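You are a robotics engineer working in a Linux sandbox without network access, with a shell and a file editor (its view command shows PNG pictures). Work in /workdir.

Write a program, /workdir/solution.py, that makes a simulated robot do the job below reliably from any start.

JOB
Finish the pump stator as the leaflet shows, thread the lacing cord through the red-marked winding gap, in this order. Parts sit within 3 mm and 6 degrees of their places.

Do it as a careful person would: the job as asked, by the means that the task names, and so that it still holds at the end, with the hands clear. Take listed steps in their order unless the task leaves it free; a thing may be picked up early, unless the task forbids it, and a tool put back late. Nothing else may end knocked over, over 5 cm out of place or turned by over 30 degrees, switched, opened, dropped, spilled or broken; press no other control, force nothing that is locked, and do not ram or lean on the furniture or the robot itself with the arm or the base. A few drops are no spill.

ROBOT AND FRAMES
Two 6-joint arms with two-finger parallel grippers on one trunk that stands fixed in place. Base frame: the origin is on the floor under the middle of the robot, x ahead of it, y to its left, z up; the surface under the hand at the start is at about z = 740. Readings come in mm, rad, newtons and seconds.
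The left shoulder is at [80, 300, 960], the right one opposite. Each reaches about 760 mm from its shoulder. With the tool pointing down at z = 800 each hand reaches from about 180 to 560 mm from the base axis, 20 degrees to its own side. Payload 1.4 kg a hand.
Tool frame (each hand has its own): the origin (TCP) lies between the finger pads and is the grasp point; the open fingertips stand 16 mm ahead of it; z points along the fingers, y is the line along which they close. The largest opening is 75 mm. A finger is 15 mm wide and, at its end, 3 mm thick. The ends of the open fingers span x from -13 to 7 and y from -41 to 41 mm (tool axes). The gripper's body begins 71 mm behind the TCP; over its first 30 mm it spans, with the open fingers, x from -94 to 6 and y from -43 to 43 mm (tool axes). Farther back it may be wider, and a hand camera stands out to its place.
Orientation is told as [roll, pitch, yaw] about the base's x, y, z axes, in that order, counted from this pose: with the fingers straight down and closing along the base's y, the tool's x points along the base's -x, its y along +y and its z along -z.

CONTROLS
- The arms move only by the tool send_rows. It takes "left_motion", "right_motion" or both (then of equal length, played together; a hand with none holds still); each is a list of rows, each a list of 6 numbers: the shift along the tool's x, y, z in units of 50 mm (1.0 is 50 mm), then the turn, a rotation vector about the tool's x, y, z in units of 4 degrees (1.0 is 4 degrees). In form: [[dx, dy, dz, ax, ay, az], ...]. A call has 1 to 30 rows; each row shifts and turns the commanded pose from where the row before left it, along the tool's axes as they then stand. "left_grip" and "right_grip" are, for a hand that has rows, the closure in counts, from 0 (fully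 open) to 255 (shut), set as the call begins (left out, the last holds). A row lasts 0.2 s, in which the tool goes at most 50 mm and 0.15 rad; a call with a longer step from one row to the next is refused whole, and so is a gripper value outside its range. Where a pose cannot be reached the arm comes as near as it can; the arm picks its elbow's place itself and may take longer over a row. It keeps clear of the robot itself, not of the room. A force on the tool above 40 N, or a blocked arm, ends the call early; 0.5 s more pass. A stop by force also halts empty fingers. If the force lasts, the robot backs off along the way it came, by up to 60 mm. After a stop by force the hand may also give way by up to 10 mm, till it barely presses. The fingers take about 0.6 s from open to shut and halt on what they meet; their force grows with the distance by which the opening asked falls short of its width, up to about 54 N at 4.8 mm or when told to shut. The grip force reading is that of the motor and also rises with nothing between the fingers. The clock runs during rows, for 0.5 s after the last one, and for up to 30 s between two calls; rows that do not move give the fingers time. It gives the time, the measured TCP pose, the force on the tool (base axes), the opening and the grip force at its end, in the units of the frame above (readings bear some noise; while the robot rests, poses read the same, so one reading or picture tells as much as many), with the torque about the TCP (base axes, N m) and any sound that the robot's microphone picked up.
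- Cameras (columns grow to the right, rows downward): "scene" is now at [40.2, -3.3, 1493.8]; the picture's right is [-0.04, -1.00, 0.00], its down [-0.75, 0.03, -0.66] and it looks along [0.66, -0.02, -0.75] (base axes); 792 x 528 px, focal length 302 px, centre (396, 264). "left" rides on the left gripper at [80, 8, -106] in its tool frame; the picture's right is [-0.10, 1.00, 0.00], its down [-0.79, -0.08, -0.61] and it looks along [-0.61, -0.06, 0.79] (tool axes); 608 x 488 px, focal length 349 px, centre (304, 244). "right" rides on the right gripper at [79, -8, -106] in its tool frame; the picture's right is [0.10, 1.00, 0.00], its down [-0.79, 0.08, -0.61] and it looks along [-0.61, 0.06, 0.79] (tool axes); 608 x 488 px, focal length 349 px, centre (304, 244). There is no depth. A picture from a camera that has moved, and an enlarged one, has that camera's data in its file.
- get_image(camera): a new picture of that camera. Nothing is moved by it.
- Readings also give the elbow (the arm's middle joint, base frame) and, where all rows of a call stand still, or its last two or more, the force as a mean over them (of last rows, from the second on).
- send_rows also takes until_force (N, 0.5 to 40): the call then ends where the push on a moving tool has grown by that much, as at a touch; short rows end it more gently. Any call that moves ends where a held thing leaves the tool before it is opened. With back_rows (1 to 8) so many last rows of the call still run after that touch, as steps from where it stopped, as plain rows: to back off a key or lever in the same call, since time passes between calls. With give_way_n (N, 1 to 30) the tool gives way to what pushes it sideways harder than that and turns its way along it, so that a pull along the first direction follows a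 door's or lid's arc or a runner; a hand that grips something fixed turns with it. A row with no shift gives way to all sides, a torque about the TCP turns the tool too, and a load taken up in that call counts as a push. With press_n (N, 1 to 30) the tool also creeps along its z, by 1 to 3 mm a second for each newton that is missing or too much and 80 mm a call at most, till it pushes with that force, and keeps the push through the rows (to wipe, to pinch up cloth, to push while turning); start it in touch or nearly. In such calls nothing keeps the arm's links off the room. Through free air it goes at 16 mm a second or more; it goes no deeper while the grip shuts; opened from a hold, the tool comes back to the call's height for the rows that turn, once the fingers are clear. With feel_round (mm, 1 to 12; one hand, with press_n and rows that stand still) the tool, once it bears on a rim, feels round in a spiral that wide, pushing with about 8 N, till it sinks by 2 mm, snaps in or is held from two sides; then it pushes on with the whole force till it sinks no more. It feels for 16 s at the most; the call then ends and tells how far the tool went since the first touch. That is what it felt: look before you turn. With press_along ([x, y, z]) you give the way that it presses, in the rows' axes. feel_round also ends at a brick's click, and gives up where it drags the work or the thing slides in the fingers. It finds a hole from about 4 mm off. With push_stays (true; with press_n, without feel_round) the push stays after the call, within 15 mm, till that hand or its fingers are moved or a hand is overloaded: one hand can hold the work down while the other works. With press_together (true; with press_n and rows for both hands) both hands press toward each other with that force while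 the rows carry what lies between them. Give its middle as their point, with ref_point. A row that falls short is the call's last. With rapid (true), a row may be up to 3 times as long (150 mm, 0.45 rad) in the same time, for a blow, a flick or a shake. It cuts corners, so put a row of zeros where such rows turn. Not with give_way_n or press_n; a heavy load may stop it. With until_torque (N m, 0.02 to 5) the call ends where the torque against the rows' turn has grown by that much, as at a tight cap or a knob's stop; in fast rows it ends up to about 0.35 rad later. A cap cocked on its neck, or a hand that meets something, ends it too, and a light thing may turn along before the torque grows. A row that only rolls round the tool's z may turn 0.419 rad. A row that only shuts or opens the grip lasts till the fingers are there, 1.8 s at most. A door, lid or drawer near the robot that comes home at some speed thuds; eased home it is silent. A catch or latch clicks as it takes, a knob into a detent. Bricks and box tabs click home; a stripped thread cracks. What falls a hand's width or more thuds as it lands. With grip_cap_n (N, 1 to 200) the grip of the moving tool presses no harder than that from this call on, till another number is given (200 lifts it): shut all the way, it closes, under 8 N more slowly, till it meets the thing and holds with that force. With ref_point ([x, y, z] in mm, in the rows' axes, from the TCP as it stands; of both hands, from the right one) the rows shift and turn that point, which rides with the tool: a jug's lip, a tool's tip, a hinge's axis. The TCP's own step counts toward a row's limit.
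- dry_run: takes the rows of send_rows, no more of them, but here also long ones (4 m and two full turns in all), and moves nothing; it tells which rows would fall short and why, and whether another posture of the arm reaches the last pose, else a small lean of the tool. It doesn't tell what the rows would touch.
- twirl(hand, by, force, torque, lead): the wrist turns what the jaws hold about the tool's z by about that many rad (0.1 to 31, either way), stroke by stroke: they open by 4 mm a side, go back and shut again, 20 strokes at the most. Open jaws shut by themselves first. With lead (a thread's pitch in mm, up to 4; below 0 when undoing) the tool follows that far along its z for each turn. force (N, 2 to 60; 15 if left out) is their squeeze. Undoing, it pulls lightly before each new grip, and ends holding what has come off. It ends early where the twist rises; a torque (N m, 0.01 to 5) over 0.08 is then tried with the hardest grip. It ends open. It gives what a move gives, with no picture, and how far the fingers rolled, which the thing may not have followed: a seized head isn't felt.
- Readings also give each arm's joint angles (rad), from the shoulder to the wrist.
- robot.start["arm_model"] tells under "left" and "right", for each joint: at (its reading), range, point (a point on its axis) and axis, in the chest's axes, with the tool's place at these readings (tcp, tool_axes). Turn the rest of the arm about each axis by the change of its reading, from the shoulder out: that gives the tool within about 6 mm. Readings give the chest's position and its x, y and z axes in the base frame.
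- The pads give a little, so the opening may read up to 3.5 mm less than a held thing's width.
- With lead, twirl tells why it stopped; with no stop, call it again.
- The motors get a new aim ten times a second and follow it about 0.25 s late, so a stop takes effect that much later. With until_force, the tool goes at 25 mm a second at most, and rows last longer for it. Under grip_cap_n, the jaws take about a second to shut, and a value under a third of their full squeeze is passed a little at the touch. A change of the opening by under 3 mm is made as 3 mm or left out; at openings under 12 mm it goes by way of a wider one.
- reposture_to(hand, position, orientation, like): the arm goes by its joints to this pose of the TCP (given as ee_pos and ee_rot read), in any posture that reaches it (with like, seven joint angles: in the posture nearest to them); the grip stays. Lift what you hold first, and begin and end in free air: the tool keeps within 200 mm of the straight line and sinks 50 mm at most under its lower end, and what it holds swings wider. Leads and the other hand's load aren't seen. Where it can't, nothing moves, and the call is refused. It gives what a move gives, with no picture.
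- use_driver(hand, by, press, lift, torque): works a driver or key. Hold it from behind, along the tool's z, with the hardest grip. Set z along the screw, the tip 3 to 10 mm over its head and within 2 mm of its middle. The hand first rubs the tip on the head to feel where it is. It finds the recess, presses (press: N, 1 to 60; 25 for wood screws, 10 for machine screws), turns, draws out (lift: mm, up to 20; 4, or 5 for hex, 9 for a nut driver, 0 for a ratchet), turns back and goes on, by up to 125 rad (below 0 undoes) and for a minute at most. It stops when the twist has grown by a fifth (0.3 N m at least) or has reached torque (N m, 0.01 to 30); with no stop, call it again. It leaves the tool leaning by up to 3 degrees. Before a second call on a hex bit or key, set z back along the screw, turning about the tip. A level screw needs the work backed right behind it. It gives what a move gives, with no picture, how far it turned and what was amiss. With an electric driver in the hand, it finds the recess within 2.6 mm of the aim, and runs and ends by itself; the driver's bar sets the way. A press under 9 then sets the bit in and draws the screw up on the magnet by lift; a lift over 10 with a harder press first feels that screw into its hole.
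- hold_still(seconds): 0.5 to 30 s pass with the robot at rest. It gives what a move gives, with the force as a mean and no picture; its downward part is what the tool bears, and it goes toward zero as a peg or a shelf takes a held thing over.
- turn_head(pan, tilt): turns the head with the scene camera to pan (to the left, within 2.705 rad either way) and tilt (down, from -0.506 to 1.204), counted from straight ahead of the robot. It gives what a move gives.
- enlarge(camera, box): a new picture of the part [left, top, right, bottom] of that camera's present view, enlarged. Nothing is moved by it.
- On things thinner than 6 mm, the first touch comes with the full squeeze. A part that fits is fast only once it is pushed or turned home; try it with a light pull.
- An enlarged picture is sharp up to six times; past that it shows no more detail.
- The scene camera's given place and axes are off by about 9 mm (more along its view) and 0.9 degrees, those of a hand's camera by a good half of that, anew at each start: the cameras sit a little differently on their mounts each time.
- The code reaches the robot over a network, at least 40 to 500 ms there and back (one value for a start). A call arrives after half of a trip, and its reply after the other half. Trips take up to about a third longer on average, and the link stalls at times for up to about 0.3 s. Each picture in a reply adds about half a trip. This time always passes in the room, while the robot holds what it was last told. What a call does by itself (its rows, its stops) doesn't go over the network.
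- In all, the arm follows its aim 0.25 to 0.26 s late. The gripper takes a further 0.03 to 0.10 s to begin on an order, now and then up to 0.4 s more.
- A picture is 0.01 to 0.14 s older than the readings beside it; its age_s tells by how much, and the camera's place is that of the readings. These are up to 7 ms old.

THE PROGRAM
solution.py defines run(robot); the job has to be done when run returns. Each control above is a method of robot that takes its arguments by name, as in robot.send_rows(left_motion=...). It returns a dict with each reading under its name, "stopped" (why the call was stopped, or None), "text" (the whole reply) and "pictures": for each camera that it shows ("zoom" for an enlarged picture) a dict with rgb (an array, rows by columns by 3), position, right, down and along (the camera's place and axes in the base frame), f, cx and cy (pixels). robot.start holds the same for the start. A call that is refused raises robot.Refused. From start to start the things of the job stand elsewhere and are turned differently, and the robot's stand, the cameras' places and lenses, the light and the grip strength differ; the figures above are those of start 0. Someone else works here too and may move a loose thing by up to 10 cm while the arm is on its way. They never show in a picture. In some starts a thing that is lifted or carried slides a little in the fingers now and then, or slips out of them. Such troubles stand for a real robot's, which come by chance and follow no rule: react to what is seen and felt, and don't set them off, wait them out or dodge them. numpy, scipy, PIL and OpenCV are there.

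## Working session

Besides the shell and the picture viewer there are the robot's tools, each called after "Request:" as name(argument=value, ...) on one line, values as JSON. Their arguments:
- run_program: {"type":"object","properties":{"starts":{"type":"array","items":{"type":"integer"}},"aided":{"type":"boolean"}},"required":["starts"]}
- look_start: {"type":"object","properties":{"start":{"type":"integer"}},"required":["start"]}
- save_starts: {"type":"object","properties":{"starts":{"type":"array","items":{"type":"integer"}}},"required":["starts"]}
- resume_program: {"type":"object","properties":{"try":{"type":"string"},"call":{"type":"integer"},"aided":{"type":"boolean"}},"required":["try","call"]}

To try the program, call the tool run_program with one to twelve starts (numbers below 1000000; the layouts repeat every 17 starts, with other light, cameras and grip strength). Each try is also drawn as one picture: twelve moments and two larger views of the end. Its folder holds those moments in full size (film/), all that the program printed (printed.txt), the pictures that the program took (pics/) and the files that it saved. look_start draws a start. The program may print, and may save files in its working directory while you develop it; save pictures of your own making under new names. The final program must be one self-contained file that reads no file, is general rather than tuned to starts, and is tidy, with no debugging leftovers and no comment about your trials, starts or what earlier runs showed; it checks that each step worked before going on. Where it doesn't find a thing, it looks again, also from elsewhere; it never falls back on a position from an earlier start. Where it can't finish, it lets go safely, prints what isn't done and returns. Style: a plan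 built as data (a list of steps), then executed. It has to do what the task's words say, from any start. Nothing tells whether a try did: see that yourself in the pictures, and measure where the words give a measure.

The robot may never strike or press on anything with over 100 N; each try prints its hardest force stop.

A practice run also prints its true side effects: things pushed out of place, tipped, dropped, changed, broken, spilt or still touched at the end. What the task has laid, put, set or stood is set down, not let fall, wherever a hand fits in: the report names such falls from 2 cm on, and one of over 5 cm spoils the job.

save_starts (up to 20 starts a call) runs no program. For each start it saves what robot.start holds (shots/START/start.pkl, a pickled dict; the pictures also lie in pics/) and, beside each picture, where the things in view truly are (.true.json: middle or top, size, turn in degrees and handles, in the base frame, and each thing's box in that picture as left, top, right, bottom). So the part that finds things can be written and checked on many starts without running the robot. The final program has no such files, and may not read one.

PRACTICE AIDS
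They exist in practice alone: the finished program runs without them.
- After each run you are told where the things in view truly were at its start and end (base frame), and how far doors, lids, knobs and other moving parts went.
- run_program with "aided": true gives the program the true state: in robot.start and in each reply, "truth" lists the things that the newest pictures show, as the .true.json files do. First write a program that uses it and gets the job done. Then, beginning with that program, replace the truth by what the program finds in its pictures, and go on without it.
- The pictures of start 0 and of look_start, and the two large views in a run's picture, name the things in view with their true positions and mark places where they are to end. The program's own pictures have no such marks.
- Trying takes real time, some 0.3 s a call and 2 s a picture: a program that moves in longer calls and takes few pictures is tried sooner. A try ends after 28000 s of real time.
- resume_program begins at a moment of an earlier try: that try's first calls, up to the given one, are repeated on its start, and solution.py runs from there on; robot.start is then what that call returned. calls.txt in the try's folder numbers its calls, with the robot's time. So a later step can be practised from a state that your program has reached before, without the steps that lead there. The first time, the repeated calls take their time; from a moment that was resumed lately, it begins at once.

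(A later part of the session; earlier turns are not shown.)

```bash
cd /workdir/dev; cat work.py job.py | head -c 29500
```

```text
from hands import *

# ---------------------------------------------------------------- putting parts in


class Fitter(Hands):
    def post(self, arm, tools, points, part, stay=True):
        """Send the other hand's camera to where it sees these points from the side while the arm's tool takes these poses."""
        watcher = arm.partner
        own = unit(points.mean(0) - (tools[0] @ arm.mount)[:3, 3])
        near = watcher.joints + self.chance.normal(0, 0.5 * (not stay), 6)

        def cost(sights, postures):
            return np.abs(postures - near).max(1) + 10 * np.maximum(np.abs(sights @ own) - 0.5, 0)

        others = [arm.joints_for(tool) for tool in tools] + [arm.joints]
        try:
            self.travel(watcher, self.vantage(watcher, points, part, cost, (15, 60), (220, 320), others, stay), insist=False)
        except Unreachable:
            self.park(watcher)
        else:
            if not watcher.trimmed:
                self.sight_stator(self.photo(watcher, Z * 25, 200), 12)

    def watch(self, arm, point, span, part):
        """A picture of a part from an arm's camera that the stator has set right, or None."""
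        local = apply(inv(arm.camera), point)
        if not (arm.trimmed and local[2] < 400 and (np.abs(local[:2]) < local[2] * arm.lens[1] / arm.lens[0] / 2).all()):
            return None
        view = self.photo(arm, point, span)
        self.sight_stator(view)
        return self.screen(view, part)

    def measure(self, arm, seat, span=125):
        """Set the held part's pose right by pictures of it with the stator."""
        part = arm.held
        part.T = arm.tool @ arm.in_hand
        point = (part.centre + seat.over(seat.T, seat.STROKE)[:3, 3]) / 2
        own = self.photo(arm, point, span)
        placed = self.sight_stator(own, 4 if arm.trimmed else 16)
        part.T = arm.tool @ arm.in_hand
        lever, snug = leverage(HERE, part.T[:3, 3]), self.slack(arm, self.SNUG)
        placed = self.DRIFT * (2 if arm.trimmed else 12) if placed is None else 4 * lever @ placed @ lever.T + self.DRIFT / 4
        view = seat.watched and self.watch(arm.partner, point, span, part)
        held = self.fit_held(arm, own, not view or locate(part, [view], part.T, placed + 4 * snug).share < 0.7)
        if view:
            self.compare(arm, view, placed, 4 * (snug if held is None else held), seat.offset(part.T)[0] > seat.STROKE + 8)

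    def compare(self, arm, view, placed, held, in_the_open):
        """Correct the hand's place and the part's place in it, with these covariances, by the other hand's picture."""
        part = arm.held
        fit, slack = locate(part, [view], part.T, placed + held, 3), self.slack(arm, self.SLID)
        if fit.share < 0.75 and in_the_open:
            other = locate(part, [view], part.T, placed + slack, 12)
            log("  wide", fit.share, fit.merit, "->", other.share, other.merit, twist_to(part.T, other.T))
            if other.share > 0.8 and other.merit > fit.merit + 0.2:
                fit, held = other, slack
        miss = twist_to(part.T, fit.T)
        log("watched", fit.share, fit.count, miss, view=view, items=[(part, fit.T)])
        if fit.share > 0.6 and fit.count >= 20:
            arm.trim(nudged(part.T, placed @ np.linalg.solve(placed + held, miss)) @ inv(part.T))
            arm.in_hand, part.T = inv(arm.tool) @ fit.T, fit.T
            if held is slack and (np.array(apart(arm.expected, arm.in_hand)) > (3, 5)).any():
                log("SLID by watcher")
                arm.keep(part, Hold(inv(arm.in_hand), arm.hold.width))

    def enter(self, arm, seat, chain):
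        """Line the held part up with the seat's mouth and lead it in; True if the pictures show it inside."""
        def lead(lift):
            self.lead(arm, arm.in_hand, seat.over(chain.way, lift), -seat.out, 3, seat.FORCE)

        self.measure(arm, seat)
        lead(seat.STROKE + 4)
        for _ in range(6):
            self.measure(arm, seat)
            lift, miss = seat.offset(arm.held.T)
            log("AT", lift - seat.STROKE, miss)
            if np.linalg.norm(miss) < seat.PLAY:
                break
            arm.glide(shift(-0.8 * miss) @ seat.over(arm.aim, max(seat.STROKE + 5 - lift, 0)))
        checkpoint(self, "mouth")
        depth, arm.expected = min(seat.ENTRY, seat.STROKE - chain.lift), arm.in_hand
        lead(seat.STROKE - depth)
        self.measure(arm, seat)
        lift, miss = seat.offset(arm.held.T)
        log("ENTRY", lift < seat.STROKE - depth / 2 and np.linalg.norm(miss) < seat.ASTRAY, lift - seat.STROKE, miss)
        return lift < seat.STROKE - depth / 2 and np.linalg.norm(miss) < seat.ASTRAY

    def insert(self, chain, seat):
        """Put the held part into its seat and let go; False if it has slid so that it needs another hold."""
        arm, hold = chain.links[0]
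        part = arm.held
        tools = [seat.over(chain.way, lift) @ hold.T for lift in (seat.STROKE, chain.lift, seat.STROKE + self.APPROACH)]
        self.travel(arm, arm.joints_for(tools[-1]))
        points = np.vstack([apply(seat.over(chain.way, seat.STROKE + 4), part.spine(0, part.LENGTH * 0.6)),
                            apply(seat.T, part.spine(*part.SHOWN))])
        checkpoint(self, "approach")
        for attempt in range(6):
            seat.watched = attempt >= seat.ALONE
            if seat.watched:
                self.post(arm, tools, points, part, attempt % 2 == 0)
            self.measure(arm, seat, 200)
            if arm.hold is not hold:
                return False
            self.lead(arm, arm.in_hand, seat.over(chain.way, seat.STROKE + self.HOVER), -seat.out, 14, 8)
            seat.part, seat.arm, part.seated = part, arm, True
            if self.enter(arm, seat, chain):
                break
            part.seated = False
            arm.glide(seat.over(arm.aim, seat.ENTRY + 25), 5)
        else:
            raise Trouble(f"the {part.NAME} would not go in")
        self.lead(arm, arm.in_hand, seat.over(chain.way, chain.lift), -seat.out, 7, seat.FORCE + 2.5, 0.2)
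        checkpoint(self, "release")
        self.measure(arm, seat)
        log("RELEASE", seat.offset(part.T))
        arm.let_go(5)
        arm.glide(seat.over(arm.aim, seat.RETREAT), 6)
        return True

    def look_across(self, arm, seat):
        """Take a camera to where it sees a seat across the bore."""
        way = apply(turn(Z, self.chance.uniform(-25, 25)), unit(seat.T[:3, 3] * (1, 1, 0)))
        points = apply(seat.T, seat.part.spine(*seat.part.SHOWN))
        with contextlib.suppress(Unreachable):
            self.travel(arm, self.vantage(arm, points, seat.part, lambda sights, _: -sights @ way, (25, 50), (170, 260),
                                          [arm.partner.joints]), insist=False)
            self.sight_stator(self.photo(arm, Z * 25, 200), 12)

    def examine(self, seat, lookers):
        """Find how the part has come to rest in its seat; where it doesn't show, these arms look from elsewhere in turn."""
        part = seat.part
        point = apply(seat.T, Z * np.mean(part.SHOWN))
        for looker in (None, *lookers):
            if looker:
                self.look_across(looker, seat)
            views = [self.watch(arm, point, 130, part) for arm in self.arms if looker or seat.watched or arm is seat.arm]
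            T = seat.find([view for view in views if view])
            for view in filter(None, views):
                log("examine", view.arm.name, view=view, items=[(part, seat.T if T is None else T)])
            log_truth(part.NAME)
            if T is not None:
                part.T = T
                return
        part.seated = False
        raise Lost(part)

    def touching(self, arm, tool, way, part, T):
        """Where the shut fingers, coming along this way toward a tool pose, first touch a part that stands at T."""
        balls, tool = arm.gripper.balls(0), shift(-way * 20) @ tool
        for _ in range(12):
            gap = min((part.distance(apply(inv(T) @ tool, balls[:, :3])) - balls[:, 3]).min(),
                      arm.gripper.distance(apply(inv(tool) @ T, part.spots), 0).min())
            if gap < 0.2:
                break
            tool = shift(way * gap) @ tool
        return tool

    def fingering(self, part, way, points, goal):
        """An arm and the two ends of a stroke of its shut fingers that pushes the part to the goal, near one of the points."""
        tools = []
        for heading, tilt, roll in itertools.product(range(0, 360, 15), range(0, 80, 8), range(-90, 91, 30)):
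            axes = tool_axes(heading, tilt) @ turn(Z, roll)
            corners = apply(axes, Gripper.SHUT_TIP)
            leading = corners @ (way - Z / 2)
            tools += [shift(point - corners[leading > leading.max() - 2].mean(0)) @ axes for point in points]
        tools, options = np.array(tools), []
        for arm in self.arms:
            spares = np.min([arm.spare(shift(by) @ tools) for by in (Z * 35 - way * 5, way * 10)], 0)
            for k in self.chance.permutation(np.flatnonzero(spares > 6))[:200]:
                if self.room_at(arm, tools[k], 0, part) > 0.5:
                    first = shift(-way * 5) @ self.touching(arm, tools[k], way, part, part.T)
                    last = self.touching(arm, tools[k], way, part, goal)
                    gap = min(self.room_at(arm, T, 0, part) for T in (shift(Z * 35) @ first, first, last))
                    spare = min(spares[k], arm.spare(last))
                    if gap > 0.5 and spare > 4:
                        cost = scarce(gap, 5, 16) + scarce(spare, 45, 60) + apart(first, tools[k])[0] / 2 + 3 * first[2, 2]
                        options.append((cost, len(options), arm, first, last))
        if not options:
            raise Trouble(f"no finger reaches the {part.NAME}")
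        log("fingering", len(options), min(options)[0], min(options)[2].name, min(options)[3][:3, 1:].T, twist_to(*min(options)[3:]))
        return min(options)[2:]

    def nudge(self, seat, way, points, goal):
        """Push a seated part along this way, near one of these points, with the shut fingertips till it would stand at the goal."""
        part = seat.part
        arm, first, last = self.fingering(part, way, points, goal)
        above = shift(Z * 35) @ first
        self.travel(arm, arm.joints_for(above), 0)
        self.post(arm, [first, last, above], self.exposed(part), part)
        for height in (35, 12, 0):
            self.settle(arm, shift(Z * height) @ first, 2.5 if height else 1.5)
            self.sight_stator(self.photo(arm, part.centre, 160), 12)
        self.lead(arm, HERE, last, way, 3, 8)
        log("nudged", twist_to(last, arm.tool), view=self.photo(arm.partner, part.centre, 100))
        arm.glide(shift(-way * 6) @ arm.aim, 3)
        arm.glide(shift(Z * 40) @ arm.aim, 6)

    def plan_for(self, seat):
        """The chain for the part in the hand, or for the handiest one; a hemmed-in part is first brought into the open."""
        holder = self.holder
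        parts = [part for part in self.parts if isinstance(part, seat.kind) and (not part.seated or holder and holder.held is part)]
        for moves in range(5):
            if all(part.lost for part in parts):
                self.find(parts[0])
            known = [part for part in parts if not part.lost]
            chain = self.chain(seat, known, holder)
            part = chain.part if chain else known[0]
            way = None if holder or part.racked or moves == 4 or chain and len(chain.links) == 1 else self.way_out(part)
            if way is None:
                break
            if chain:
                self.carry_out(chain, way)
            else:
                self.sweep_out(part, way)
        if not chain:
            raise Trouble("no grip takes it there")
        return chain

    def place(self, seat):
        for _ in range(12):
            chain = self.plan_for(seat)
            if not chain.links[0][0].held:
                self.pick(chain)
            elif len(chain.links) > 1:
                self.hand_over(chain)
            elif self.insert(chain, seat):
                return
        raise Trouble("it keeps sliding in the fingers")

    def fit(self, seat):
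        """Put a part into its seat and see that it sits right."""
        for _ in range(6):
            if self.holder or not (seat.part and seat.part.seated):
                self.place(seat)
                checkpoint(self, "placed")
            self.examine(seat, (seat.arm.partner, seat.arm) * 2)
            push = seat.remedy(seat.part)
            if not push:
                return
            self.nudge(seat, *push)
        raise Trouble("it won't sit right")
from lace import *

# ---------------------------------------------------------------- the job


class Job(Lacer):
    KIT = {BlueSleeve: 1, YellowSleeve: 1, RedSleeve: 1, Separator: 3, Wedge: 6}
    TRIES = 6

    def find_cameras(self):
        """Raise the arms out of the head's view, and find each hand's camera on its mount."""
        for arm in self.arms:
            found = self.find_mount(arm)
            arm.follow(arm.swing(arm.told, self.parked(arm)))
            for roll in (0, 0.5, -0.5, 1, -1):
                if not found:
                    arm.follow(arm.swing(arm.told, self.parked(arm) + (0, 0, 0, 0, 0, roll)) + [self.parked(arm) + (0, 0, 0, 0, 0, roll)] * 2)
                    found = self.find_mount(arm)
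            if not found:
                raise Trouble(f"the {arm.name} camera can't make out its fingers")

    def face_stator(self):
        if not self.find_stator():
            for pan, tilt in itertools.product((0, 0.35, -0.35), (0.85, 0.65)):
                self.robot.turn_head(pan=pan, tilt=tilt)
                if self.find_stator():
                    return
            raise Trouble("the stator is not to be seen")

    def find_parts(self):
        self.survey(self.KIT)
        self.parts.append(Bodkin(shift(self.racks[Separator][-3][0] + Z * 14) @ turn(Z, 90) @ Bodkin.lying()))

    def find_bodkin(self):
        self.find(next(part for part in self.parts if isinstance(part, Bodkin)))

    def clear_hands(self):
        for arm in self.arms:
            self.park(arm)

    def recover(self, trouble):
        """Get the hands free after a step has gone wrong; a part that slipped out at its seat may have gone in."""
        if isinstance(trouble, Lost):
            trouble.part.lost = not trouble.part.seated
            for arm in self.arms:
                if arm.held is trouble.part:
                    arm.held = None
        for arm in self.arms:
            if not (arm.held and isinstance(arm.held, Bodkin) and arm.held.seated):
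                self.withdraw(arm)

    def give_up(self, trouble):
        for action in (functools.partial(self.recover, trouble), lambda: self.holder and self.put_away(self.holder), self.clear_hands):
            with contextlib.suppress(Trouble, self.robot.Refused):
                action()

    def attempt(self, step):
        """Carry out a step, anew after each trouble; gives the last trouble if it could not be done."""
        trouble = None
        for _ in range(self.TRIES):
            try:
                if trouble:
                    self.recover(trouble)
                return step.action(self, *step.arguments)
            except (Trouble, ValueError, self.robot.Refused) as error:
                trouble = error
                log("TROUBLE", trouble, traceback.format_exc(), view=self.photo(None, np.array([-60, -60, -50.0]), 450) if hasattr(self, "head") else None)
                checkpoint(self, "trouble")
        return trouble


Step = collections.namedtuple("Step", "name action arguments", defaults=((),))


def plan(job):
    gap = Gap()
    seats = [*map(Slot, Stator.OPEN_SLOTS[::-1]), *map(Pocket, Stator.POCKETS), *map(Lead, (RedSleeve, YellowSleeve, BlueSleeve))]
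    return [Step("finding the hands' cameras", Job.find_cameras),
            Step("finding the stator", Job.face_stator),
            *(Step(f"measuring the {arm.name} arm", Job.calibrate, (arm,)) for arm in job.arms),
            Step("finding the parts", Job.find_parts),
            *(Step(seat.name, Job.fit, (seat,)) for seat in seats),
            Step("finding the bodkin", Job.find_bodkin),
            Step(gap.name, Job.fit, (gap,)),
            Step("drawing the bodkin out of the gap", Job.draw_out, (gap,)),
            Step("drawing the cord through", Job.draw_through, (gap,)),
            Step("laying the bodkin down", Job.lay_down, (gap,)),
            Step("clearing the hands", Job.clear_hands)]


def run(robot):
    job = Job(robot)
    steps = plan(job)
    for index, step in enumerate(steps):
        trouble = job.attempt(step)
        if trouble:
            job.give_up(trouble)
            print(f"Stopped because {trouble}. Not done: {'; '.join(step.name for step in steps[index:])}.")
            return
    print("The stator is finished and the cord is threaded.")
```

```bash
cd /workdir/dev; cat hands.py lace.py | head -c 29900
```

```text
from grips import *

# ---------------------------------------------------------------- taking hold of parts


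class Hands(Planner):
    DRIFT = np.diag(spread(0.8, 0.4) ** 2)
    SNUG = np.r_[1.2, 0.4, 1.2, np.radians([1, 2, 1])]
    SLID = np.r_[5, 0.4, 5, np.radians([1.5, 10, 1.5])]

    def settle(self, arm, goal, tolerance, tries=5):
        """Bring the tool to the goal by its readings, but no deeper than what it bears on."""
        moving = arm.glide(goal)
        for _ in range(tries):
            miss = twist_to(arm.tool, goal)[:3]
            log("  settle", miss, arm.force)
            miss[2] *= miss[2] > 0 or arm.force[2] < 3.5
            if not moving or np.linalg.norm(miss * (1, 1, 0.7)) < tolerance:
                break
            moving = arm.glide(shift(0.8 * miss) @ arm.aim)

    def lead(self, arm, carried, goal, way, step, force=3.5, steer=0.6):
        """Advance a pose that rides on the tool along this way to the goal; False if it bears on something first."""
        lag = max(arm.lag @ way, 0)
        for _ in range(30):
            here = arm.tool @ carried
            miss = twist_to(here, goal)
            ahead = miss[:3] @ way
            log("  lead", ahead, miss[:3] - ahead * way, "lag", arm.lag, arm.force)
            if ahead < 1.2:
                return True
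            if -arm.force @ way > force or arm.lag @ way > lag + 12:
                break
            advance = min(ahead, max(ahead / 2, 2.5), step) * way + steer * (miss[:3] - ahead * way)
            turning = steer * miss[3:] * (np.linalg.norm(miss[3:]) > np.radians(1))
            if not arm.glide(nudged(here, np.r_[advance, turning]) @ inv(here) @ arm.aim, pause=2):
                break
        return False

    def exposed(self, part):
        """Points along a part that are not sunk in a rack, the stator or a hand."""
        points = apply(part.T, part.spine(0, part.LENGTH))
        covered = self.solid_for(None, HERE, part)(points)
        return points if covered.all() else points[~covered]

    def look_at(self, arm, part, doubt, tries, least):
        """Find a part in a hand's own picture, as that arm's readings place it."""
        stray = np.sqrt(np.diag(doubt)[:3].max())
        view = self.screen(self.photo(arm, part.centre, part.LENGTH + 25 + 5 * stray), part)
        fit = locate(part, [view], part.T, doubt, tries)
        log("look", arm.name, part.NAME, fit.share, fit.count, twist_to(part.T, fit.T),
            np.sqrt(np.diag(fit.covariance))[:3] if fit.count else None, view=view, items=[(part, fit.T)])
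        if fit.share < least or fit.count < 15:
            return None
        part.T = fit.T
        return fit

    def lookout(self, arm, part, tool, again):
        """A posture near this hold from which the part is seen from another side."""
        near = arm.joints_for(tool @ shift(-Z * self.BACK_OFF)) + self.chance.normal(0, 0.4 * again, 6)
        unwanted = np.array([unit(part.centre - (tool @ arm.mount)[:3, 3]), part.T[:3, 2]])
        others = [arm.partner.joints] if arm.partner.held else []
        alike = 0.8 if part.racked or others else 0.4

        def cost(sights, postures):
            return np.abs(postures - near) @ (2, 2, 1, 1, 1, 0.5) + 10 * np.maximum(np.abs(sights @ unwanted.T) - alike, 0).sum(1)

        return self.vantage(arm, self.exposed(part), part, cost, (0 if others else 15, 70), (170, 240), others)

    def close_in(self, arm, part, hold, doubt):
        """Steer a hand to just short of its hold on a part, by its own pictures."""
        before, opening = part.centre, hold.opening
        for tries in (8, 24, 24):
            try:
                self.travel(arm, self.lookout(arm, part, part.T @ hold.T, tries > 8), opening)
            except Unreachable:
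                self.travel(arm, arm.joints_for(part.T @ hold.T @ shift(-Z * self.BACK_OFF)), opening)
            fit = self.look_at(arm, part, np.diag(doubt ** 2) * tries / 8, tries, 0.45)
            if fit:
                break
        else:
            raise Trouble(f"the {part.NAME} is not to be seen in the other hand") if arm.partner.held else Lost(part)
        if part.racked and not arm.partner.held:
            self.move_rack(next(family for family in self.racks if isinstance(part, family)), part.centre - before, part)
        self.travel(arm, arm.joints_for(part.T @ hold.T @ shift(-Z * self.BACK_OFF)))
        self.settle(arm, part.T @ hold.T @ shift(-Z * 14), 2.5)
        self.look_at(arm, part, fit.covariance + 3 * self.DRIFT, 3, 0.35)

    def grasp(self, arm, part, hold, doubt):
        self.close_in(arm, part, hold, doubt)
        self.settle(arm, part.T @ hold.T, 1.2)
        astray = twist_to(HERE, inv(part.T @ hold.T) @ arm.tool)
        arm.rest(5, opening=0)
        log("closed", arm.opening, astray, arm.force)
        if not -3.5 < arm.opening - hold.width < 2 or arm.opening < min(hold.width - 2, 0.7):
            self.back_off(arm, hold.opening)
            raise Trouble(f"the fingers missed the {part.NAME}")
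        arm.keep(part, Hold(hold.T @ nudged(HERE, astray * (1, 0, 1, 0, 1, 0)), hold.width))

    def back_off(self, arm, opening):
        arm.held = None
        arm.rest(4, opening=opening)
        arm.glide(arm.aim @ shift(-Z * (self.BACK_OFF + 10)))

    def move_rack(self, family, way, without):
        """Where one part of a rack proves to stand elsewhere, so does the rest of that rack."""
        way = way * (1, 1, 0)
        self.racks[family] = [(middle + way, half) for middle, half in self.racks[family]]
        for part in self.standing([without]):
            if isinstance(part, family) and part.racked and not part.seated:
                part.T = shift(way) @ part.T

    def slack(self, arm, doubt):
        """The covariance of the held part's pose for this doubt in the tool's frame."""
        lever = leverage(arm.tool, (arm.tool @ arm.in_hand)[:3, 3])
        return lever @ np.diag(doubt ** 2) @ lever.T

    def fit_held(self, arm, view, may_have_slid=True):
        """Find the held part in its own hand's picture. Gives the covariance of its pose in the fingers, or None."""
        part, prior = arm.held, arm.tool @ arm.expected
        self.screen(view, part)
        fit = refine(part, [view], arm.tool @ arm.in_hand, self.slack(arm, self.SNUG), (8, 5, 3, 2), prior)
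        if fit.share < 0.7 and may_have_slid:
            other = locate(part, [view], prior, self.slack(arm, self.SLID), 8, 2)
            log("  wide", other.share, other.count, twist_to(HERE, inv(prior) @ other.T))
            if other.share > max(fit.share + 0.25, 0.65) and other.count > 40:
                log("SLID")
                fit = other
                arm.keep(part, Hold(inv(fit.T) @ arm.tool, arm.hold.width))
        log("held", part.NAME, fit.share, fit.count, twist_to(HERE, inv(prior) @ fit.T), view=view, items=[(part, fit.T)])
        if fit.share < 0.3:
            return None
        arm.in_hand, part.T = inv(arm.tool) @ fit.T, fit.T
        return fit.covariance

    def inspect(self, arm):
        """See how the held part sits in the fingers."""
        arm.held.T = arm.tool @ arm.in_hand
        self.fit_held(arm, self.photo(arm, arm.held.centre, arm.held.LENGTH + 40))

    def pick(self, chain):
        (arm, hold), part = chain.links[0], chain.part
        part.T = chain.start
        self.grasp(arm, part, hold, np.r_[7, 7, 2.5, np.radians([2, 2, 2])] if part.racked else spread(3.5, 2))
        part.seated = False
        arm.glide(shift(Z * 40) @ arm.aim, 6)
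        self.inspect(arm)

    def hand_over(self, chain):
        (giver, given), (taker, taken) = chain.links[:2]
        part = giver.held
        self.travel(giver, giver.joints_for(self.meeting(giver, given, taken)))
        self.inspect(giver)
        if giver.hold is given:
            checkpoint(self, "meeting")
            self.grasp(taker, part, taken, spread(4, 2))
            self.back_off(giver, given.opening)
            self.inspect(taker)

    def sight_rests(self, view, trusted):
        """Make a hand camera's picture agree with the bodkin's rests, if it shows them; a trusted one tells where they are."""
        boxes = self.racks[Separator][-3:]
        origin, stray = shift(boxes[1][0]), 7 if trusted else 4
        rests = Rests([(middle - origin[:3, 3], half) for middle, half in boxes])
        view.screens = [lambda points: np.any([(np.abs(points - middle) < half - 0.3).all(1) for middle, half in self.boxes], 0)]
        fit = locate(rests, [view], origin, np.r_[stray, stray, 3, np.radians([0.5, 0.5, 1])], 12, 5)
        log("rests", fit.share, fit.count, twist_to(origin, fit.T), view=view, items=[(rests, fit.T)])
        if fit.share > 0.55 and fit.count > 60:
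            way = twist_to(origin, fit.T)[:3] * (trusted, trusted, 0)
            self.move_rack(Separator, way, None)
            view.T = shift(way) @ origin @ inv(fit.T) @ view.T

    def hovering(self, part, T):
        """The gap between a part at this pose and what it would rest on."""
        return self.gap(np.insert(apply(T, part.spots), 3, 0, 1), [part])

    def set_down(self, arm, tools):
        """Lower the held part onto the bench under the roomiest of these tool poses, and let go."""
        part = arm.held
        tools = [shift(Z * (BENCH + 15 - min(apply(T @ arm.in_hand, part.spots)[:, 2].min(), T[2, 3] - 16))) @ T for T in tools]
        tool = max(tools, key=lambda T: min(arm.spare(T), self.clearance(arm, arm.joints_for(T))))
        self.travel(arm, arm.joints_for(tool))
        self.lead(arm, HERE, shift(-Z * 25) @ tool, -Z, 4)
        part.T, part.lost = arm.tool @ arm.in_hand, True
        self.back_off(arm, arm.hold.opening)

    def put_away(self, arm):
        """Lay the held part on a free spot of the bench; one that bears on something is let go where it is."""
        if self.hovering(arm.held, arm.tool @ arm.in_hand) > 1:
            spots = itertools.product((-140, -180, -220), (0, 60, -60, 120, -120), (0, 40, -40))
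            self.set_down(arm, [shift(x, y, 0) @ tool_axes(heading, 35) for x, y, heading in spots])
        else:
            self.back_off(arm, arm.hold.opening)

    def refit_lying(self, part, view, T, camera, doubt):
        """Fit a lying part, which another camera saw at T, trying all resting poses that look the same from there."""
        centre, axis = apply(T, part.middle), T[:3, 2]
        sight = unit(centre - camera[:3, 3])
        hinge = unit(np.cross(sight, axis))
        poses = [shift(centre + sight * depth) @ headed(turn(hinge, angle)[:3, :3] @ axis) @ inv(headed(axis)) @ shift(-centre) @ T
                 for depth in np.arange(-15, 16, 3.0) for angle in range(-32, 33, 4)]
        covariance = np.diag(doubt ** 2)
        covariance[:3, :3] += np.outer(sight, sight) * 6 ** 2
        covariance[3:, 3:] += np.outer(hinge, hinge) * np.radians(10) ** 2
        lever = leverage(shift(centre), T[:3, 3])
        resting = [each for each in poses if abs(self.hovering(part, each)) < 1.9]
        return best_fit(part, [view], resting, 2.5 * doubt[0], T, lever @ covariance @ lever.T)

    def weigh(self, part, view, guesses, camera, doubt):
        """The best of these rated poses, which that camera gave, after a fit to another picture."""
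        fits = [(merit, self.refit_lying(part, view, T, camera, doubt)) for merit, T in guesses]
        rated = [(merit + fit.merit + part.favour(view, fit.T), fit.T) for merit, fit in fits if fit.share > 0.35 and fit.count > 20]
        rated = sorted(rated, key=lambda guess: -guess[0])[:4]
        log("study", [(round(m, 2), round(f.merit, 2), round(f.share, 2), apply(f.T, part.middle).round(1), f.T[2, :3].round(2)) for m, f in fits],
            view=view, items=[(part, rated[0][1])] if rated else [])
        if not rated:
            raise Lost(part)
        return rated

    def study(self, part, camera):
        """Find out from two sides how a lying part lies; that camera has told roughly where."""
        arm = min(self.arms, key=lambda arm: np.linalg.norm(arm.linkage.root[:3, 3] - part.centre))
        guesses, doubt = [(0, part.T @ S) for S in part.LOOKALIKES], spread(3, 3)
        for elevations, trusted in (((65, 85), True), ((25, 40), False)):
            def cost(sights, postures):
                return np.abs(postures - arm.joints).max(1) + 5 * np.abs(sights @ part.T[:3, 2])

            self.travel(arm, self.vantage(arm, self.exposed(part), part, cost, elevations, (170, 240)))
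            view = self.photo(arm, part.centre, part.LENGTH + 70)
            self.sight_rests(view, trusted)
            guesses = self.weigh(part, self.screen(view, part), guesses, camera, doubt)
            part.T, camera, doubt = guesses[0][1], view.T, spread(1.2, 1.2)
        for _ in range(3):
            part.T = shift(-Z * np.clip(self.hovering(part, part.T), -1.2, 1.2)) @ part.T
        return part.T

    def find(self, part):
        """Search the bench for a lying part."""
        part.lost = True
        for T, camera in itertools.islice(self.sightings(part), 8):
            with contextlib.suppress(Lost, Unreachable):
                part.T = self.study(type(part)(T), camera)
                part.lost = part.racked = part.seated = False
                log_truth(part.NAME)
                return
        raise Lost(part)

    def way_out(self, part):
        """The level way into the open for a lying part, or None if nothing stands close beside it."""
        def gap(way, distance, rise):
            return self.hovering(part, shift(way * distance + Z * rise) @ part.T)

        ways = unit(np.cross(Z, part.T[:3, 2])) * [[1], [-1]]
        if min(gap(way, distance, 2) for way in ways for distance in range(2, 23, 2)) > 0:
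            return None
        return max(ways, key=lambda way: sum(gap(way, distance, 2 + distance / 4) for distance in range(2, 29, 2)))

    def carry_out(self, chain, way):
        """Lift a part that is hemmed in and put it down in the open."""
        arm, hold = chain.links[0]
        self.pick(chain)
        self.set_down(arm, [shift(way * distance) @ chain.start @ hold.T for distance in (25, 30, 35)])

    def sweep_out(self, part, way):
        """Set one finger down behind a part that no grip fits round, and draw it along this way, bearing lightly."""
        options = []
        for side, tilt, along, height in itertools.product((-1, 1), (0, 15, 30, 45), range(-12, 13, 4), (1, 3, 5)):
            axes = headed(side * np.cross(way, Z)) @ tool_axes(0, tilt) @ shift(-Gripper.FRONT, 0, -Gripper.TIP)
            tool = shift(part.centre + part.T[:3, 2] * along + way * 7 + Z * height) @ axes
            for arm in self.arms:
                stroke = np.array([tool @ shift(-Z * self.BACK_OFF), tool, shift(way * 20) @ tool])
                spare = arm.spare(stroke).min()
                gap = min(self.room_at(arm, T, 24, part) for T in stroke) if spare > 6 else 0
                if gap > 0.5:
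                    options.append((scarce(spare, 45, 60) + scarce(gap, 3, 2) + abs(along) / 2 + tilt / 15, len(options), arm, tool))
        if not options:
            raise Trouble(f"no finger reaches the {part.NAME}")
        arm, tool = min(options)[2:]
        log("sweep", len(options), min(options)[0], arm.name, tool[:3, 2], tool[:3, 3] - part.centre)
        hold = Hold(inv(part.T) @ tool, 0, gape=24)
        self.close_in(arm, part, hold, spread(3.5, 2))
        start = part.T @ hold.T
        self.settle(arm, shift(Z * 6) @ start, 1.2)
        self.lead(arm, HERE, shift(Z * 2) @ start, -Z, 3)
        hanging = arm.lag[2]
        self.lead(arm, HERE, shift(-Z * 12) @ start, -Z, 2, 2.5)
        log("swept from", hanging, view=self.photo(arm, part.centre, 100))
        sinking = True
        for _ in range(40):
            before = arm.tool[2, 3]
            arm.glide(shift(way * 1.2 * (not sinking) + Z * (hanging - 2 - arm.lag[2])) @ arm.aim, pause=1)
            sinking = before - arm.tool[2, 3] > 0.4
            log("  sweep", twist_to(start, arm.tool)[:3], arm.lag, arm.force)
            if twist_to(start, arm.tool)[:3] @ way > 20:
                break
        log("swept to", view=self.photo(arm, part.centre, 100))
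        arm.glide(shift(Z * 45) @ arm.aim, 6)
        part.T, part.lost = shift(way * 10) @ part.T, True
from work import *

# ---------------------------------------------------------------- threading the cord


def bodkin_pose(tail, yaw, pitch):
    """The bodkin with its tail here, turned from the gap's line by yaw and its point raised by pitch."""
    return shift(tail) @ turn(Z, Stator.GAP + yaw) @ turn(Y, 90 + pitch) @ shift(-Z * Bodkin.LENGTH)


class Lacer(Fitter):
    PULL = 22.0
    PUSHER = shift(Gripper.BACK[1][-1], 0, Gripper.TIP) @ inv(tool_axes(0, 54))
    WIDE, NARROW = 18.0, 8.0

    def push_on(self, seat):
        """Close the fingers loosely round the cord, and push the bodkin in by its tail as far as the stack's rim lets them."""
        arm, part = seat.arm, seat.part
        start = shift(part.tail * (1, 1, 0) + 3 * seat.out + Z * 2) @ turn(Z, Stator.GAP + 180) @ inv(self.PUSHER)
        if apart(arm.tool, start)[0] > 25:
            self.travel(arm, arm.joints_for(shift(Z * 20 + seat.out * 12) @ start), 16)
            self.sight_stator(self.photo(arm, part.tail, 150), 12)
        self.settle(arm, start, 1.5)
        log("pinch", view=self.photo(arm.partner, part.tail, 120))
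        arm.rest(4, opening=2.6)
        log("cord", arm.opening)
        goal = station(Stator.GAP, Stator.OUTSIDE - 3.5, 3) @ turn(Z, 180)
        self.lead(arm, self.PUSHER, goal, -seat.out, 4, seat.FORCE, 0.4)
        log("pushed", view=self.photo(arm.partner, part.centre, 120))
        arm.rest(4, opening=12)
        arm.glide(seat.over(arm.aim, 8), 5, 0)
        arm.glide(shift(Z * 35 + seat.out * 12) @ arm.aim, 8, 0)

    def bore_poses(self, seat):
        """The tool's poses in the bore, as near the gap as its fingers get when they are wide and when they are narrow."""
        arm = seat.arm
        for tilt in range(22, 48, 2):
            tools = [station(Stator.GAP, radius, -3) @ tool_axes(180, tilt) @ shift(-Gripper.FRONT, 0, -Gripper.TIP)
                     for radius in range(29, 8, -1)]
            poses = [next((tool for tool in tools if self.room_at(arm, tool, opening, seat.part) > gap), None)
                     for opening, gap in ((self.WIDE, 1.2), (self.NARROW, -1.0))]
            if poses[0] is not None and arm.spare(poses[0]) > 8:
                log("bore", tilt, [apply(T, (7, 0, 16)) @ seat.out for T in poses], arm.spare(poses[0]))
                return poses
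        raise Trouble("the bodkin's point can't be reached")

    def look_over(self, seat, tool):
        """From over the ring, find how far the bodkin still stands out of the gap."""
        arm = seat.arm
        self.travel(arm, arm.joints_for(shift(Z * 55 + seat.out * 40) @ tool), self.WIDE)
        self.sight_stator(self.photo(arm, Z * 15 + seat.out * 25, 170), 12)
        self.examine(seat, [arm.partner] * 3)
        return seat.offset(seat.part.T)[0]

    def take_point(self, seat, wide, narrow):
        """Grip the bodkin behind its taper, where it stands out into the bore."""
        arm, part = seat.arm, seat.part
        arm.glide(shift(Z * 52 + seat.out * 22) @ wide, pause=0)
        self.settle(arm, shift(Z * 3) @ wide @ shift(-Z * 18), 2.5)
        self.sight_stator(self.photo(arm, Z * 15 + seat.out * 25, 150), 4)
        self.lead(arm, HERE, wide, wide[:3, 2], 4, seat.FORCE)
        arm.rest(3, opening=self.NARROW)
        arm.glide(narrow @ inv(arm.tool) @ arm.aim, 2)
        log("astride", twist_to(narrow, arm.tool), arm.force, view=self.photo(arm, part.centre, 100))
        arm.rest(4, opening=0)
        log("closed", arm.opening, twist_to(narrow, arm.tool), arm.force, view=self.photo(arm, part.centre, 100))
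        if arm.opening < 1.2:
            arm.rest(3, opening=self.NARROW)
            arm.glide(shift(Z * 52 + seat.out * 22) @ wide, 8)
            return False
        part.T = shift(-Z * 5) @ seat.over(seat.T, seat.offset(part.T)[0])
        arm.keep(part, Hold(inv(part.T) @ arm.tool, arm.opening + 1.5))
        return True

    def change_ends(self, seat):
        """Bring the bodkin, let go in the gap, into the fingers by its point."""
        wide, narrow = self.bore_poses(seat)
        edge = apply(narrow, (Gripper.FRONT, 0, Gripper.TIP - 5)) @ seat.out
        tools = [seat.arm.tool, wide, shift(Z * 55 + seat.out * 40) @ wide]
        self.post(seat.arm, tools, apply(seat.T, seat.part.spine(*seat.part.SHOWN)), seat.part)
        for attempt in range(6):
            self.push_on(seat)
            bite = edge - (Stator.OUTSIDE - Bodkin.LENGTH + self.look_over(seat, wide))
            log("bite", bite)
            checkpoint(self, "pushed")
            if bite > 11 - 2 * attempt:
                if self.take_point(seat, wide, narrow):
                    return
                self.look_over(seat, wide)
        raise Trouble("the fingers keep missing the bodkin's point")

    def pull(self, arm, goal):
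        if not arm.held:
            raise Trouble("the bodkin has slipped from the fingers")
        if not arm.glide(goal @ inv(arm.in_hand), 4.5, until_force=self.PULL):
            raise Trouble(f"the cord would not run: {arm.stopped}")
        arm.held.T = arm.tool @ arm.in_hand
        log("pulled", arm.held.tail, arm.force, arm.opening, view=self.photo(None, (arm.held.tail + (-50, -50, 0)) / 2, 260))
        log_truth("bodkin")

    def resting_way(self, arm):
        """The held bodkin's way down to a free spot, on the side away from the separators and past the gap if it can be."""
        out, options = station(Stator.GAP)[:3, 0], []
        for angle, radius, yaw in itertools.product(range(150, 240, 10), range(110, 170, 10), range(-45, 76, 15)):
            tail = station(angle, radius, BENCH + 2)[:3, 3]
            way = np.array([bodkin_pose(tail + Z * height, yaw, pitch) for height, pitch in ((215, 20), (120, 14), (60, 8), (18, 4))])
            if arm.spare(way @ inv(arm.in_hand)).min() > 15:
                options.append((max(tail @ out, 45) + radius + abs(yaw) / 5, len(options), way))
        for _, _, way in sorted(options):
            if all(self.clearance(arm, joints) > 12 for joints in arm.joints_for(way @ inv(arm.in_hand))):
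                return way
        raise Trouble("there is no place to lay the bodkin")

    @staticmethod
    def drawing_way(seat):
        """The bodkin's poses in the bore, over it and far above it, with its point raised so that the arm reaches."""
        ways = [np.array([bodkin_pose(seat.out * radius + Z * height, 0, pitch) for radius, height in ((34, 5), (38, 50), (70, 200))])
                for pitch in (20, 10, 30, 0)]
        return max(ways, key=lambda way: min(seat.arm.spare(way @ inv(seat.arm.in_hand)).min(), 30))

    def draw_out(self, seat):
        """Take the bodkin by its point and draw it into the bore."""
        if not seat.part.seated:
            self.fit(seat)
        if not seat.arm.held:
            self.change_ends(seat)
        self.park(seat.arm.partner)
        self.pull(seat.arm, self.drawing_way(seat)[0])
        seat.part.seated = False

    def draw_through(self, seat):
        for goal in self.drawing_way(seat)[1:]:
            self.pull(seat.arm, goal)
        checkpoint(self, "drawn")

    def lay_down(self, seat):
        arm = seat.arm
        if arm.held:
            for goal in self.resting_way(arm):
                self.pull(arm, goal)
            self.lead(arm, arm.in_hand, shift(-Z * 26) @ goal, -Z, 3)
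            seat.part.T = shift(-Z * 18) @ goal
            self.back_off(arm, 20)
```

```bash
cd /workdir/dev; cat grips.py | head -c 29900
```

```text
from eyes import *

# ---------------------------------------------------------------- choosing grips


def scarce(margin, ample, weight):
    """The cost of a margin that is less than ample."""
    return weight * max(1 / margin - 1 / ample, 0)


class Hold:
    """A way to hold a part: the tool's pose in the part's frame, the width between the pads, and how much wider they come."""

    def __init__(self, T, width, cost=0.0, gape=13.0):
        self.T, self.width, self.cost, self.gape = T, width, cost, gape

    @property
    def opening(self):
        return self.width + self.gape


def pinch(height, heading, tilt, bite):
    """The tool's pose with its fingertips bite mm beyond a part's middle line at this height."""
    return shift(Z * height) @ tool_axes(heading, tilt) @ shift(Z * (bite - Gripper.TIP))


def sheet_pinch(side, along, tilt, dip=7.0):
    """Pads on a separator's faces, coming from one side, their lowest corner dip mm under its top edge."""
    slope = np.tan(np.radians(tilt))
    behind, ahead = min(17 - along, dip * slope), min(17 + along, dip / slope, 12 * np.cos(np.radians(tilt)))
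    middle = along + (behind - ahead) / 2
    chord = shift(-X * Separator.RADIUS) @ station(side * np.degrees(middle / Separator.RADIUS), Separator.RADIUS)
    corner = shift(0, side * (along - middle), Separator.LENGTH - dip)
    return chord @ corner @ tool_axes(-90 * side, tilt) @ shift(-Gripper.FRONT, 0, -Gripper.TIP)


def level_pinch(kind, roll, along, tilt, dip, heading=0):
    """A hold on the sides of a lying part, the pads' lowest corner ahead of its middle and under its top by these mm."""
    height, width = np.roll(kind.HALF, roll // 90)
    tool = shift(along, 0, height - dip) @ tool_axes(heading, tilt) @ shift(-Gripper.FRONT, 0, -Gripper.TIP)
    return Hold(inv(kind.lying(roll)) @ tool, 2 * width, 10 / dip + 15 / (kind.LENGTH / 2 - abs(along)))


@functools.lru_cache(None)
def holds_for(kind):
    if kind is Wedge:
        holds = [Hold(pinch(59, 0, tilt, 5), 9, abs(tilt - 53) / 4) for tilt in (20, 35, 44, 47, 50, 53, 56, 59, 62, 65, 80)]
        holds += [Hold(pinch(31, 0, tilt, 5), 9, 2) for tilt in (70, 90, 110)]
        holds += [Hold(pinch(height, 0, 90, 1.2), 9, 8) for height in (31, 50)]
    elif kind is Separator:
        holds = [Hold(sheet_pinch(side, along, tilt), 1, abs(tilt - 45) / 8 + abs(along) / 10)
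                 for side in (-1, 1) for along in (-12, -4, 4, 11) for tilt in (26, 34, 42, 50, 58, 64, 70, 74, 78)]
    elif kind is Bodkin:
        holds = [level_pinch(kind, roll, along, tilt, dip) for roll, dips in ((0, (2.4, 3.5, 5)), (90, (3.2, 4.2)))
                 for dip in dips for tilt in (20, 26, 32, 38, 44, 50, 56) for along in (-22, -26)]
        holds += [level_pinch(kind, roll, along, tilt, dip, heading) for roll, dip in ((0, 2.4), (90, 4))
                  for along in (0, 16) for tilt in (0, 30) for heading in (0, 180)]
        holds += [Hold(hold.T, hold.width, hold.cost + 20, 6) for hold in holds[-16:]]
    else:
        holds = [Hold(pinch(41, 0, tilt, 5), 7.6, abs(tilt - 50) / 6) for tilt in range(35, 72, 5)]
        holds += [Hold(pinch(height, 0, 90, 3.5), 7.6, 8) for height in (8, 37)]
    return [Hold(S @ hold.T, hold.width, hold.cost, hold.gape) for S in kind.symmetries() for hold in holds]


class Seat:
    """Where a part belongs. Lifts are counted from its pose T along out, the way by which it comes in.

    It enters at STROKE, aimed within PLAY; ENTRY deeper it is within ASTRAY of the middle, unless it has gone past.
    It is let go between LEAST and DROP, and the hand goes back by RETREAT. FORCE tells that it bears on something.
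    ways are the poses, with their costs, in which it may be brought; rests are those in which it may then be found.
    The other hand's camera helps once it has been tried ALONE times.
    """

    ENTRY, ASTRAY, FORCE, RETREAT, LOOSE, ALONE = 8, 3.0, 3.5, 40, spread(0.8, 2), 0
    out, part, arm, watched = Z, None, None, False

    def over(self, way, lift):
        return shift(self.out * lift) @ way

    def find(self, views):
        """The pose in which these pictures show its part at rest, or None."""
        likely = sorted(self.rests, key=lambda T: -refine(self.part, views, T, self.LOOSE, (8, 4)).merit)[:8]
        fit = max((refine(self.part, views, T, self.LOOSE, (8, 5, 3, 2)) for T in likely), key=lambda fit: fit.merit)
        log("SEATED", fit.share, fit.count, twist_to(HERE, inv(self.T) @ fit.T))
        return fit.T if fit.share > 0.45 and fit.count >= 20 else None

    def remedy(self, part):
        """The way, the points and the goal of the push that sets the part right, if it needs one."""
        if self.offset(part.T)[0] > 2.8:
            return -Z, apply(part.T, level_ring(np.multiply(part.HALF, 0.7), part.LENGTH)), self.T
        return None

    def offset(self, T):
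        """The lift of this pose, and how far its middle line misses the mouth's middle."""
        lift = (T[:3, 3] - self.T[:3, 3]) @ self.out
        miss = apply(T, Z * max(self.STROKE - lift, 0)) - self.T[:3, 3]
        return lift, miss - miss @ self.out * self.out


class Slot(Seat):
    kind, STROKE, LEAST, DROP, PLAY = Wedge, Wedge.LENGTH - Stator.WEDGE_REST, 27, 36, 1.0
    ASTRAY, ALONE = 4.5, 2

    def __init__(self, angle):
        self.name, self.T = f"slot wedge at {angle:g} degrees", station(angle, Stator.SLOT, -self.STROKE)
        self.ways = [(self.T, 0)]

    def find(self, views):
        """Seen across the bore, a wedge is an even dark red in front of the striped copper; find where that ends."""
        lifts = np.arange(-6, 45, 0.5)
        face = apply(self.T, [[(-Wedge.HALF[0], y, Wedge.LENGTH + lift) for y in np.linspace(-2.6, 2.6, 13)] for lift in lifts])
        tops = []
        for view in views:
            if unit(self.T[:3, 3] + Z * self.STROKE - view.T[:3, 3]) @ self.T[:3, 0] > 0.6 and view.shows(face[:16, 6]).all():
                colour = np.log(sample(view.plain, view.project(face)[0]) + 6)
                even = (colour.mean(2).std(1) < 0.2) & ((colour[..., 0] - colour[..., 1]).mean(1) > 0.7)
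                tops.append(lifts[np.argmin(even)])
        tops = [top for top in tops if top > -4]
        log("SEATED", tops)
        return self.over(self.T, max(min(tops) - 2, 0)) if tops else None


class Pocket(Seat):
    kind, STROKE, LEAST, DROP, PLAY = Separator, Stator.RING[3] - Stator.GROOVE_FLOOR, 0, 9, 1.0

    def __init__(self, angle):
        self.name, self.T = f"phase separator at {angle:g} degrees", station(angle, Stator.GROOVE, Stator.GROOVE_FLOOR)
        self.ways = [(self.T @ turn(Y, lean), lean / 2) for lean in range(0, 25, 4)]
        self.rests = [self.T @ shift(X * foot * Stator.GROOVE_PLAY) @ turn(Y, lean)
                      for foot, lean in ((0, 0), (-1, 0), (1, 0), (-1, 5), (-1, 10), (1, -5), (1, -10))]
        self.bias = -0.45

    def remedy(self, part):
        outward, along = self.T[:3, 0], self.T[:3, 1]
        lean, aside = outward @ part.T[:3, 2], along @ (part.centre - self.T[:3, 3])
        if abs(lean) > 0.07:
            way = -outward * np.sign(lean)
            goal = shift(way * 0.75 + outward * self.bias) @ self.T
            self.bias -= 0.6 * np.sign(lean)
            return way, apply(part.T, [part.on_sheet(angle, part.LENGTH - 6) for angle in (-6, 0, 6)]), goal
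        if abs(aside) > 2.3:
            rim = apply(part.T, [part.on_sheet(np.sign(along @ part.T[:3, 1] * aside) * part.SPAN, part.LENGTH - 8)])
            return unit(np.cross(rim[0], Z)) * np.sign(aside), rim, self.T
        return None


class Lead(Seat):
    STROKE, LEAST, DROP, PLAY = Stator.LEAD_TOP - Stator.COLLAR_TOP, 3, 18, 0.7

    def __init__(self, kind):
        self.name, self.kind = f"{kind.NAME} on its lead", kind
        self.T = station(Stator.LEADS[kind.COLOUR], Stator.LEAD, Stator.COLLAR_TOP)
        self.ways = [(self.T @ turn(Z, angle), 0) for angle in range(0, 360, 15)]
        self.rests = [self.over(self.T, lift) for lift in range(0, 30, 3)]


class Gap(Seat):
    """The bodkin's place in the marked gap, with its eye at the stack's rim."""

    kind, STROKE, LEAST, DROP, PLAY = Bodkin, Bodkin.LENGTH, 6, 21, 1.5
    ASTRAY, FORCE, RETREAT, LOOSE = 3.5, 7, 17, np.r_[2.5, 2.5, 0.4, np.radians([0.5, 0.5, 4])]

    def __init__(self):
        self.name, self.out = "bodkin in the marked gap", station(Stator.GAP)[:3, 0]
        self.T = station(Stator.GAP, Stator.OUTSIDE - Bodkin.LENGTH, 6.5) @ turn(Y, 90)
        self.ways = [(self.T @ turn(Z, roll), 0) for roll in range(0, 360, 90)]
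        neck = shift(self.out * Stator.SLOT)
        self.rests = [neck @ turn(Z, yaw) @ inv(neck) @ shift(-Z * drop) @ self.over(self.T, lift) @ turn(Z, roll)
                      for lift in range(-4, 27, 3) for roll, drop in ((0, 5), (90, 4), (180, 5)) for yaw in (0, -4.5, 4.5)]

    def remedy(self, part):
        return None


# The (arm, hold) pairs in turn, the pose that the last one leads to, the lift at which it lets go,
# and the part to begin with at its pose.
Chain = collections.namedtuple("Chain", "links way lift part start", defaults=(None, None, None))


class Planner(Eyes):
    """Finds a chain of holds, from hand to hand if need be, that takes a part into its seat."""

    BACK_OFF, HOVER, APPROACH = 35.0, 11.0, 40.0
    HANDOVER = 25.0

    def __init__(self, robot):
        super().__init__(robot)
        self.stances, self.meetings, self.finger_gaps = {}, {}, {}

    def room_at(self, arm, T, opening, part):
        return self.clearance(arm, arm.joints_for(T), opening, (part,), False)

    def delivery_cost(self, arm, hold, seat, way, part):
        """The cost of leading a part to this pose with this hold, and the lift at which to let it go."""
        mouth = seat.over(way, seat.STROKE)
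        gap = self.room_at(arm, seat.over(way, seat.DROP) @ hold.T, hold.width + 3, part)
        for lift in (0, self.HOVER) if gap > 0.3 else ():
            gap = min(gap, self.room_at(arm, seat.over(mouth, lift) @ hold.T, hold.width, part))
        unseen = hidden(mouth[None, :3, 3] + seat.out * 2, (mouth @ hold.T @ arm.mount)[:3, 3], self.stator.solid).any()
        options = [(np.inf, None)]
        for lift in np.arange(seat.DROP, seat.LEAST - 0.1, -3.0):
            T = seat.over(way, lift) @ hold.T
            gap = min(gap, self.room_at(arm, T, hold.width + 3, part)) if gap > 0.3 else gap
            if gap <= 0.3 or arm.spare(T) < 4:
                break
            options.append((8 * unseen + (lift - seat.LEAST) / 2 + scarce(gap, 3.8, 16), lift))
        return min(options, key=lambda option: option[0])

    def pick_poses(self, tool):
        return np.array([tool, tool @ shift(-Z * self.BACK_OFF), shift(Z * 45) @ tool])

    def pick_cost(self, arm, T, hold, part):
        gap = self.room_at(arm, T @ hold.T, hold.width, part)
        for tool in self.pick_poses(T @ hold.T)[:2] if gap > 0 else ():
            gap = min(gap, self.room_at(arm, tool, hold.opening, part))
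        return scarce(gap + 0.5, 6, 6) if gap > 0 else np.inf

    def handover_cost(self, giver, given, taken):
        gap = self.finger_gap(giver, given, giver.partner, taken)
        return scarce(gap, 12, 50) if gap > 3 and self.meeting(giver, given, taken) is not None else np.inf

    def finger_gap(self, giver, given, taker, taken):
        """The least gap between two hands that hold the same part, or come to it or leave it."""
        key = giver.name, given, taken
        if key not in self.finger_gaps:
            gaps = []
            for first, one, second, other in ((giver, given, taker, taken), (taker, taken, giver, given)):
                for back, opening in ((0, one.width), (0, one.opening), (self.BACK_OFF / 2, one.opening)):
                    if min(gaps, default=1) > 0:
                        balls = first.gripper.balls(opening)[::2]
                        points = apply(inv(other.T) @ one.T @ shift(-Z * back), balls[:, :3])
                        gaps.append((second.gripper.distance(points, other.width) - balls[:, 3]).min())
            self.finger_gaps[key] = min(gaps)
        return self.finger_gaps[key]

    def meeting(self, giver, given, taken):
        """A pose of the giver's tool, low over the bench's free middle, at which the other hand can take over."""
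        key = giver.name, given, taken
        if key not in self.meetings:
            self.meetings[key] = self.find_meeting(giver, given, giver.partner, taken)
        return self.meetings[key]

    def find_meeting(self, giver, given, taker, taken):
        if giver.name not in self.stances:
            middle = (giver.linkage.root[:3, 3] + taker.linkage.root[:3, 3]) / 2
            tools = np.tile(HERE, (40000, 1, 1))
            tools[:, :3, :3] = Rotation.from_quat(self.chance.normal(size=(len(tools), 4))).as_matrix()
            tools[:, :3, 3] = self.chance.uniform((-230, middle[1] - 70, 10), (-130, middle[1] + 70, 150), (len(tools), 3))
            self.stances[giver.name] = tools[np.minimum(giver.spare(tools), giver.spare(tools @ shift(-Z * self.BACK_OFF))) > 20]
        tools = self.stances[giver.name]
        others = tools @ inv(given.T) @ taken.T
        spares = np.min([giver.spare(tools), taker.spare(others), taker.spare(others @ shift(-Z * self.BACK_OFF))], 0)
        merits = np.minimum(spares, 45) - tools[:, 2, 3] / 8
        for k in [k for k in np.argsort(-merits)[:25] if spares[k] > 14]:
            own, other = giver.joints_for(tools[k]), taker.joints_for(others[k])
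            if (min(self.clearance(arm, joints, 25, carrying=False) for arm, joints in ((giver, own), (taker, other))) > 25
                    and self.elbow_room(giver, own, other, (given.opening, taken.opening)) > 1):
                return tools[k]
        return None

    def chain(self, seat, parts, holder=None):
        """The cheapest chain into the seat, searched backward; costly checks wait till their turn comes."""
        holds = {arm: holds_for(seat.kind) + [arm.hold] * (arm is holder) for arm in self.arms}
        queue, order, settled = [], itertools.count(), set()

        def offer(cost, chain, check=None):
            if cost < np.inf:
                heapq.heappush(queue, (cost, next(order), chain, check))

        ways = np.array([way for way, _ in seat.ways])
        for arm in self.arms:
            for hold in holds[arm]:
                spares = np.min([arm.spare(seat.over(ways, lift) @ hold.T) for lift in (seat.DROP, seat.STROKE + self.APPROACH)], 0)
                for (way, cost), spare in zip(seat.ways, spares):
                    if spare > 4 and abs((way @ hold.T)[2, 1]) < 0.5:
                        offer(hold.cost + cost + scarce(spare, 45, 60), Chain([(arm, hold)], way), "delivery")
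        while queue:
            cost, _, chain, check = heapq.heappop(queue)
            arm, hold = chain.links[0]
            if check == "pick":
                offer(cost + self.pick_cost(arm, chain.start, hold, chain.part), chain)
            elif chain.part:
                log("chain", cost, [(arm.name, holds[arm].index(hold)) for arm, hold in chain.links], chain.lift)
                return chain
            elif (arm, hold) in settled:
                continue
            elif check == "delivery":
                extra, lift = self.delivery_cost(arm, hold, seat, chain.way, holder and holder.held)
                offer(cost + extra, chain._replace(lift=lift))
            elif check == "handover":
                offer(cost + self.handover_cost(arm, hold, chain.links[1][1]), chain)
            else:
                settled.add((arm, hold))
                if arm is holder and hold is holder.hold:
                    offer(cost, chain._replace(part=holder.held))
                for part in [] if holder else parts:
                    for T in part.twins():
                        spare = arm.spare(self.pick_poses(T @ hold.T)).min()
                        if spare > 6:
                            offer(cost + scarce(spare, 45, 60), chain._replace(part=part, start=T), "pick")
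                for before in holds[arm.partner] if len(chain.links) < 4 else ():
                    if before.T[:3, 2] @ hold.T[:3, 2] < 0.2:
                        offer(cost + self.HANDOVER + before.cost,
                              chain._replace(links=[(arm.partner, before)] + chain.links), "handover")
        return None
```

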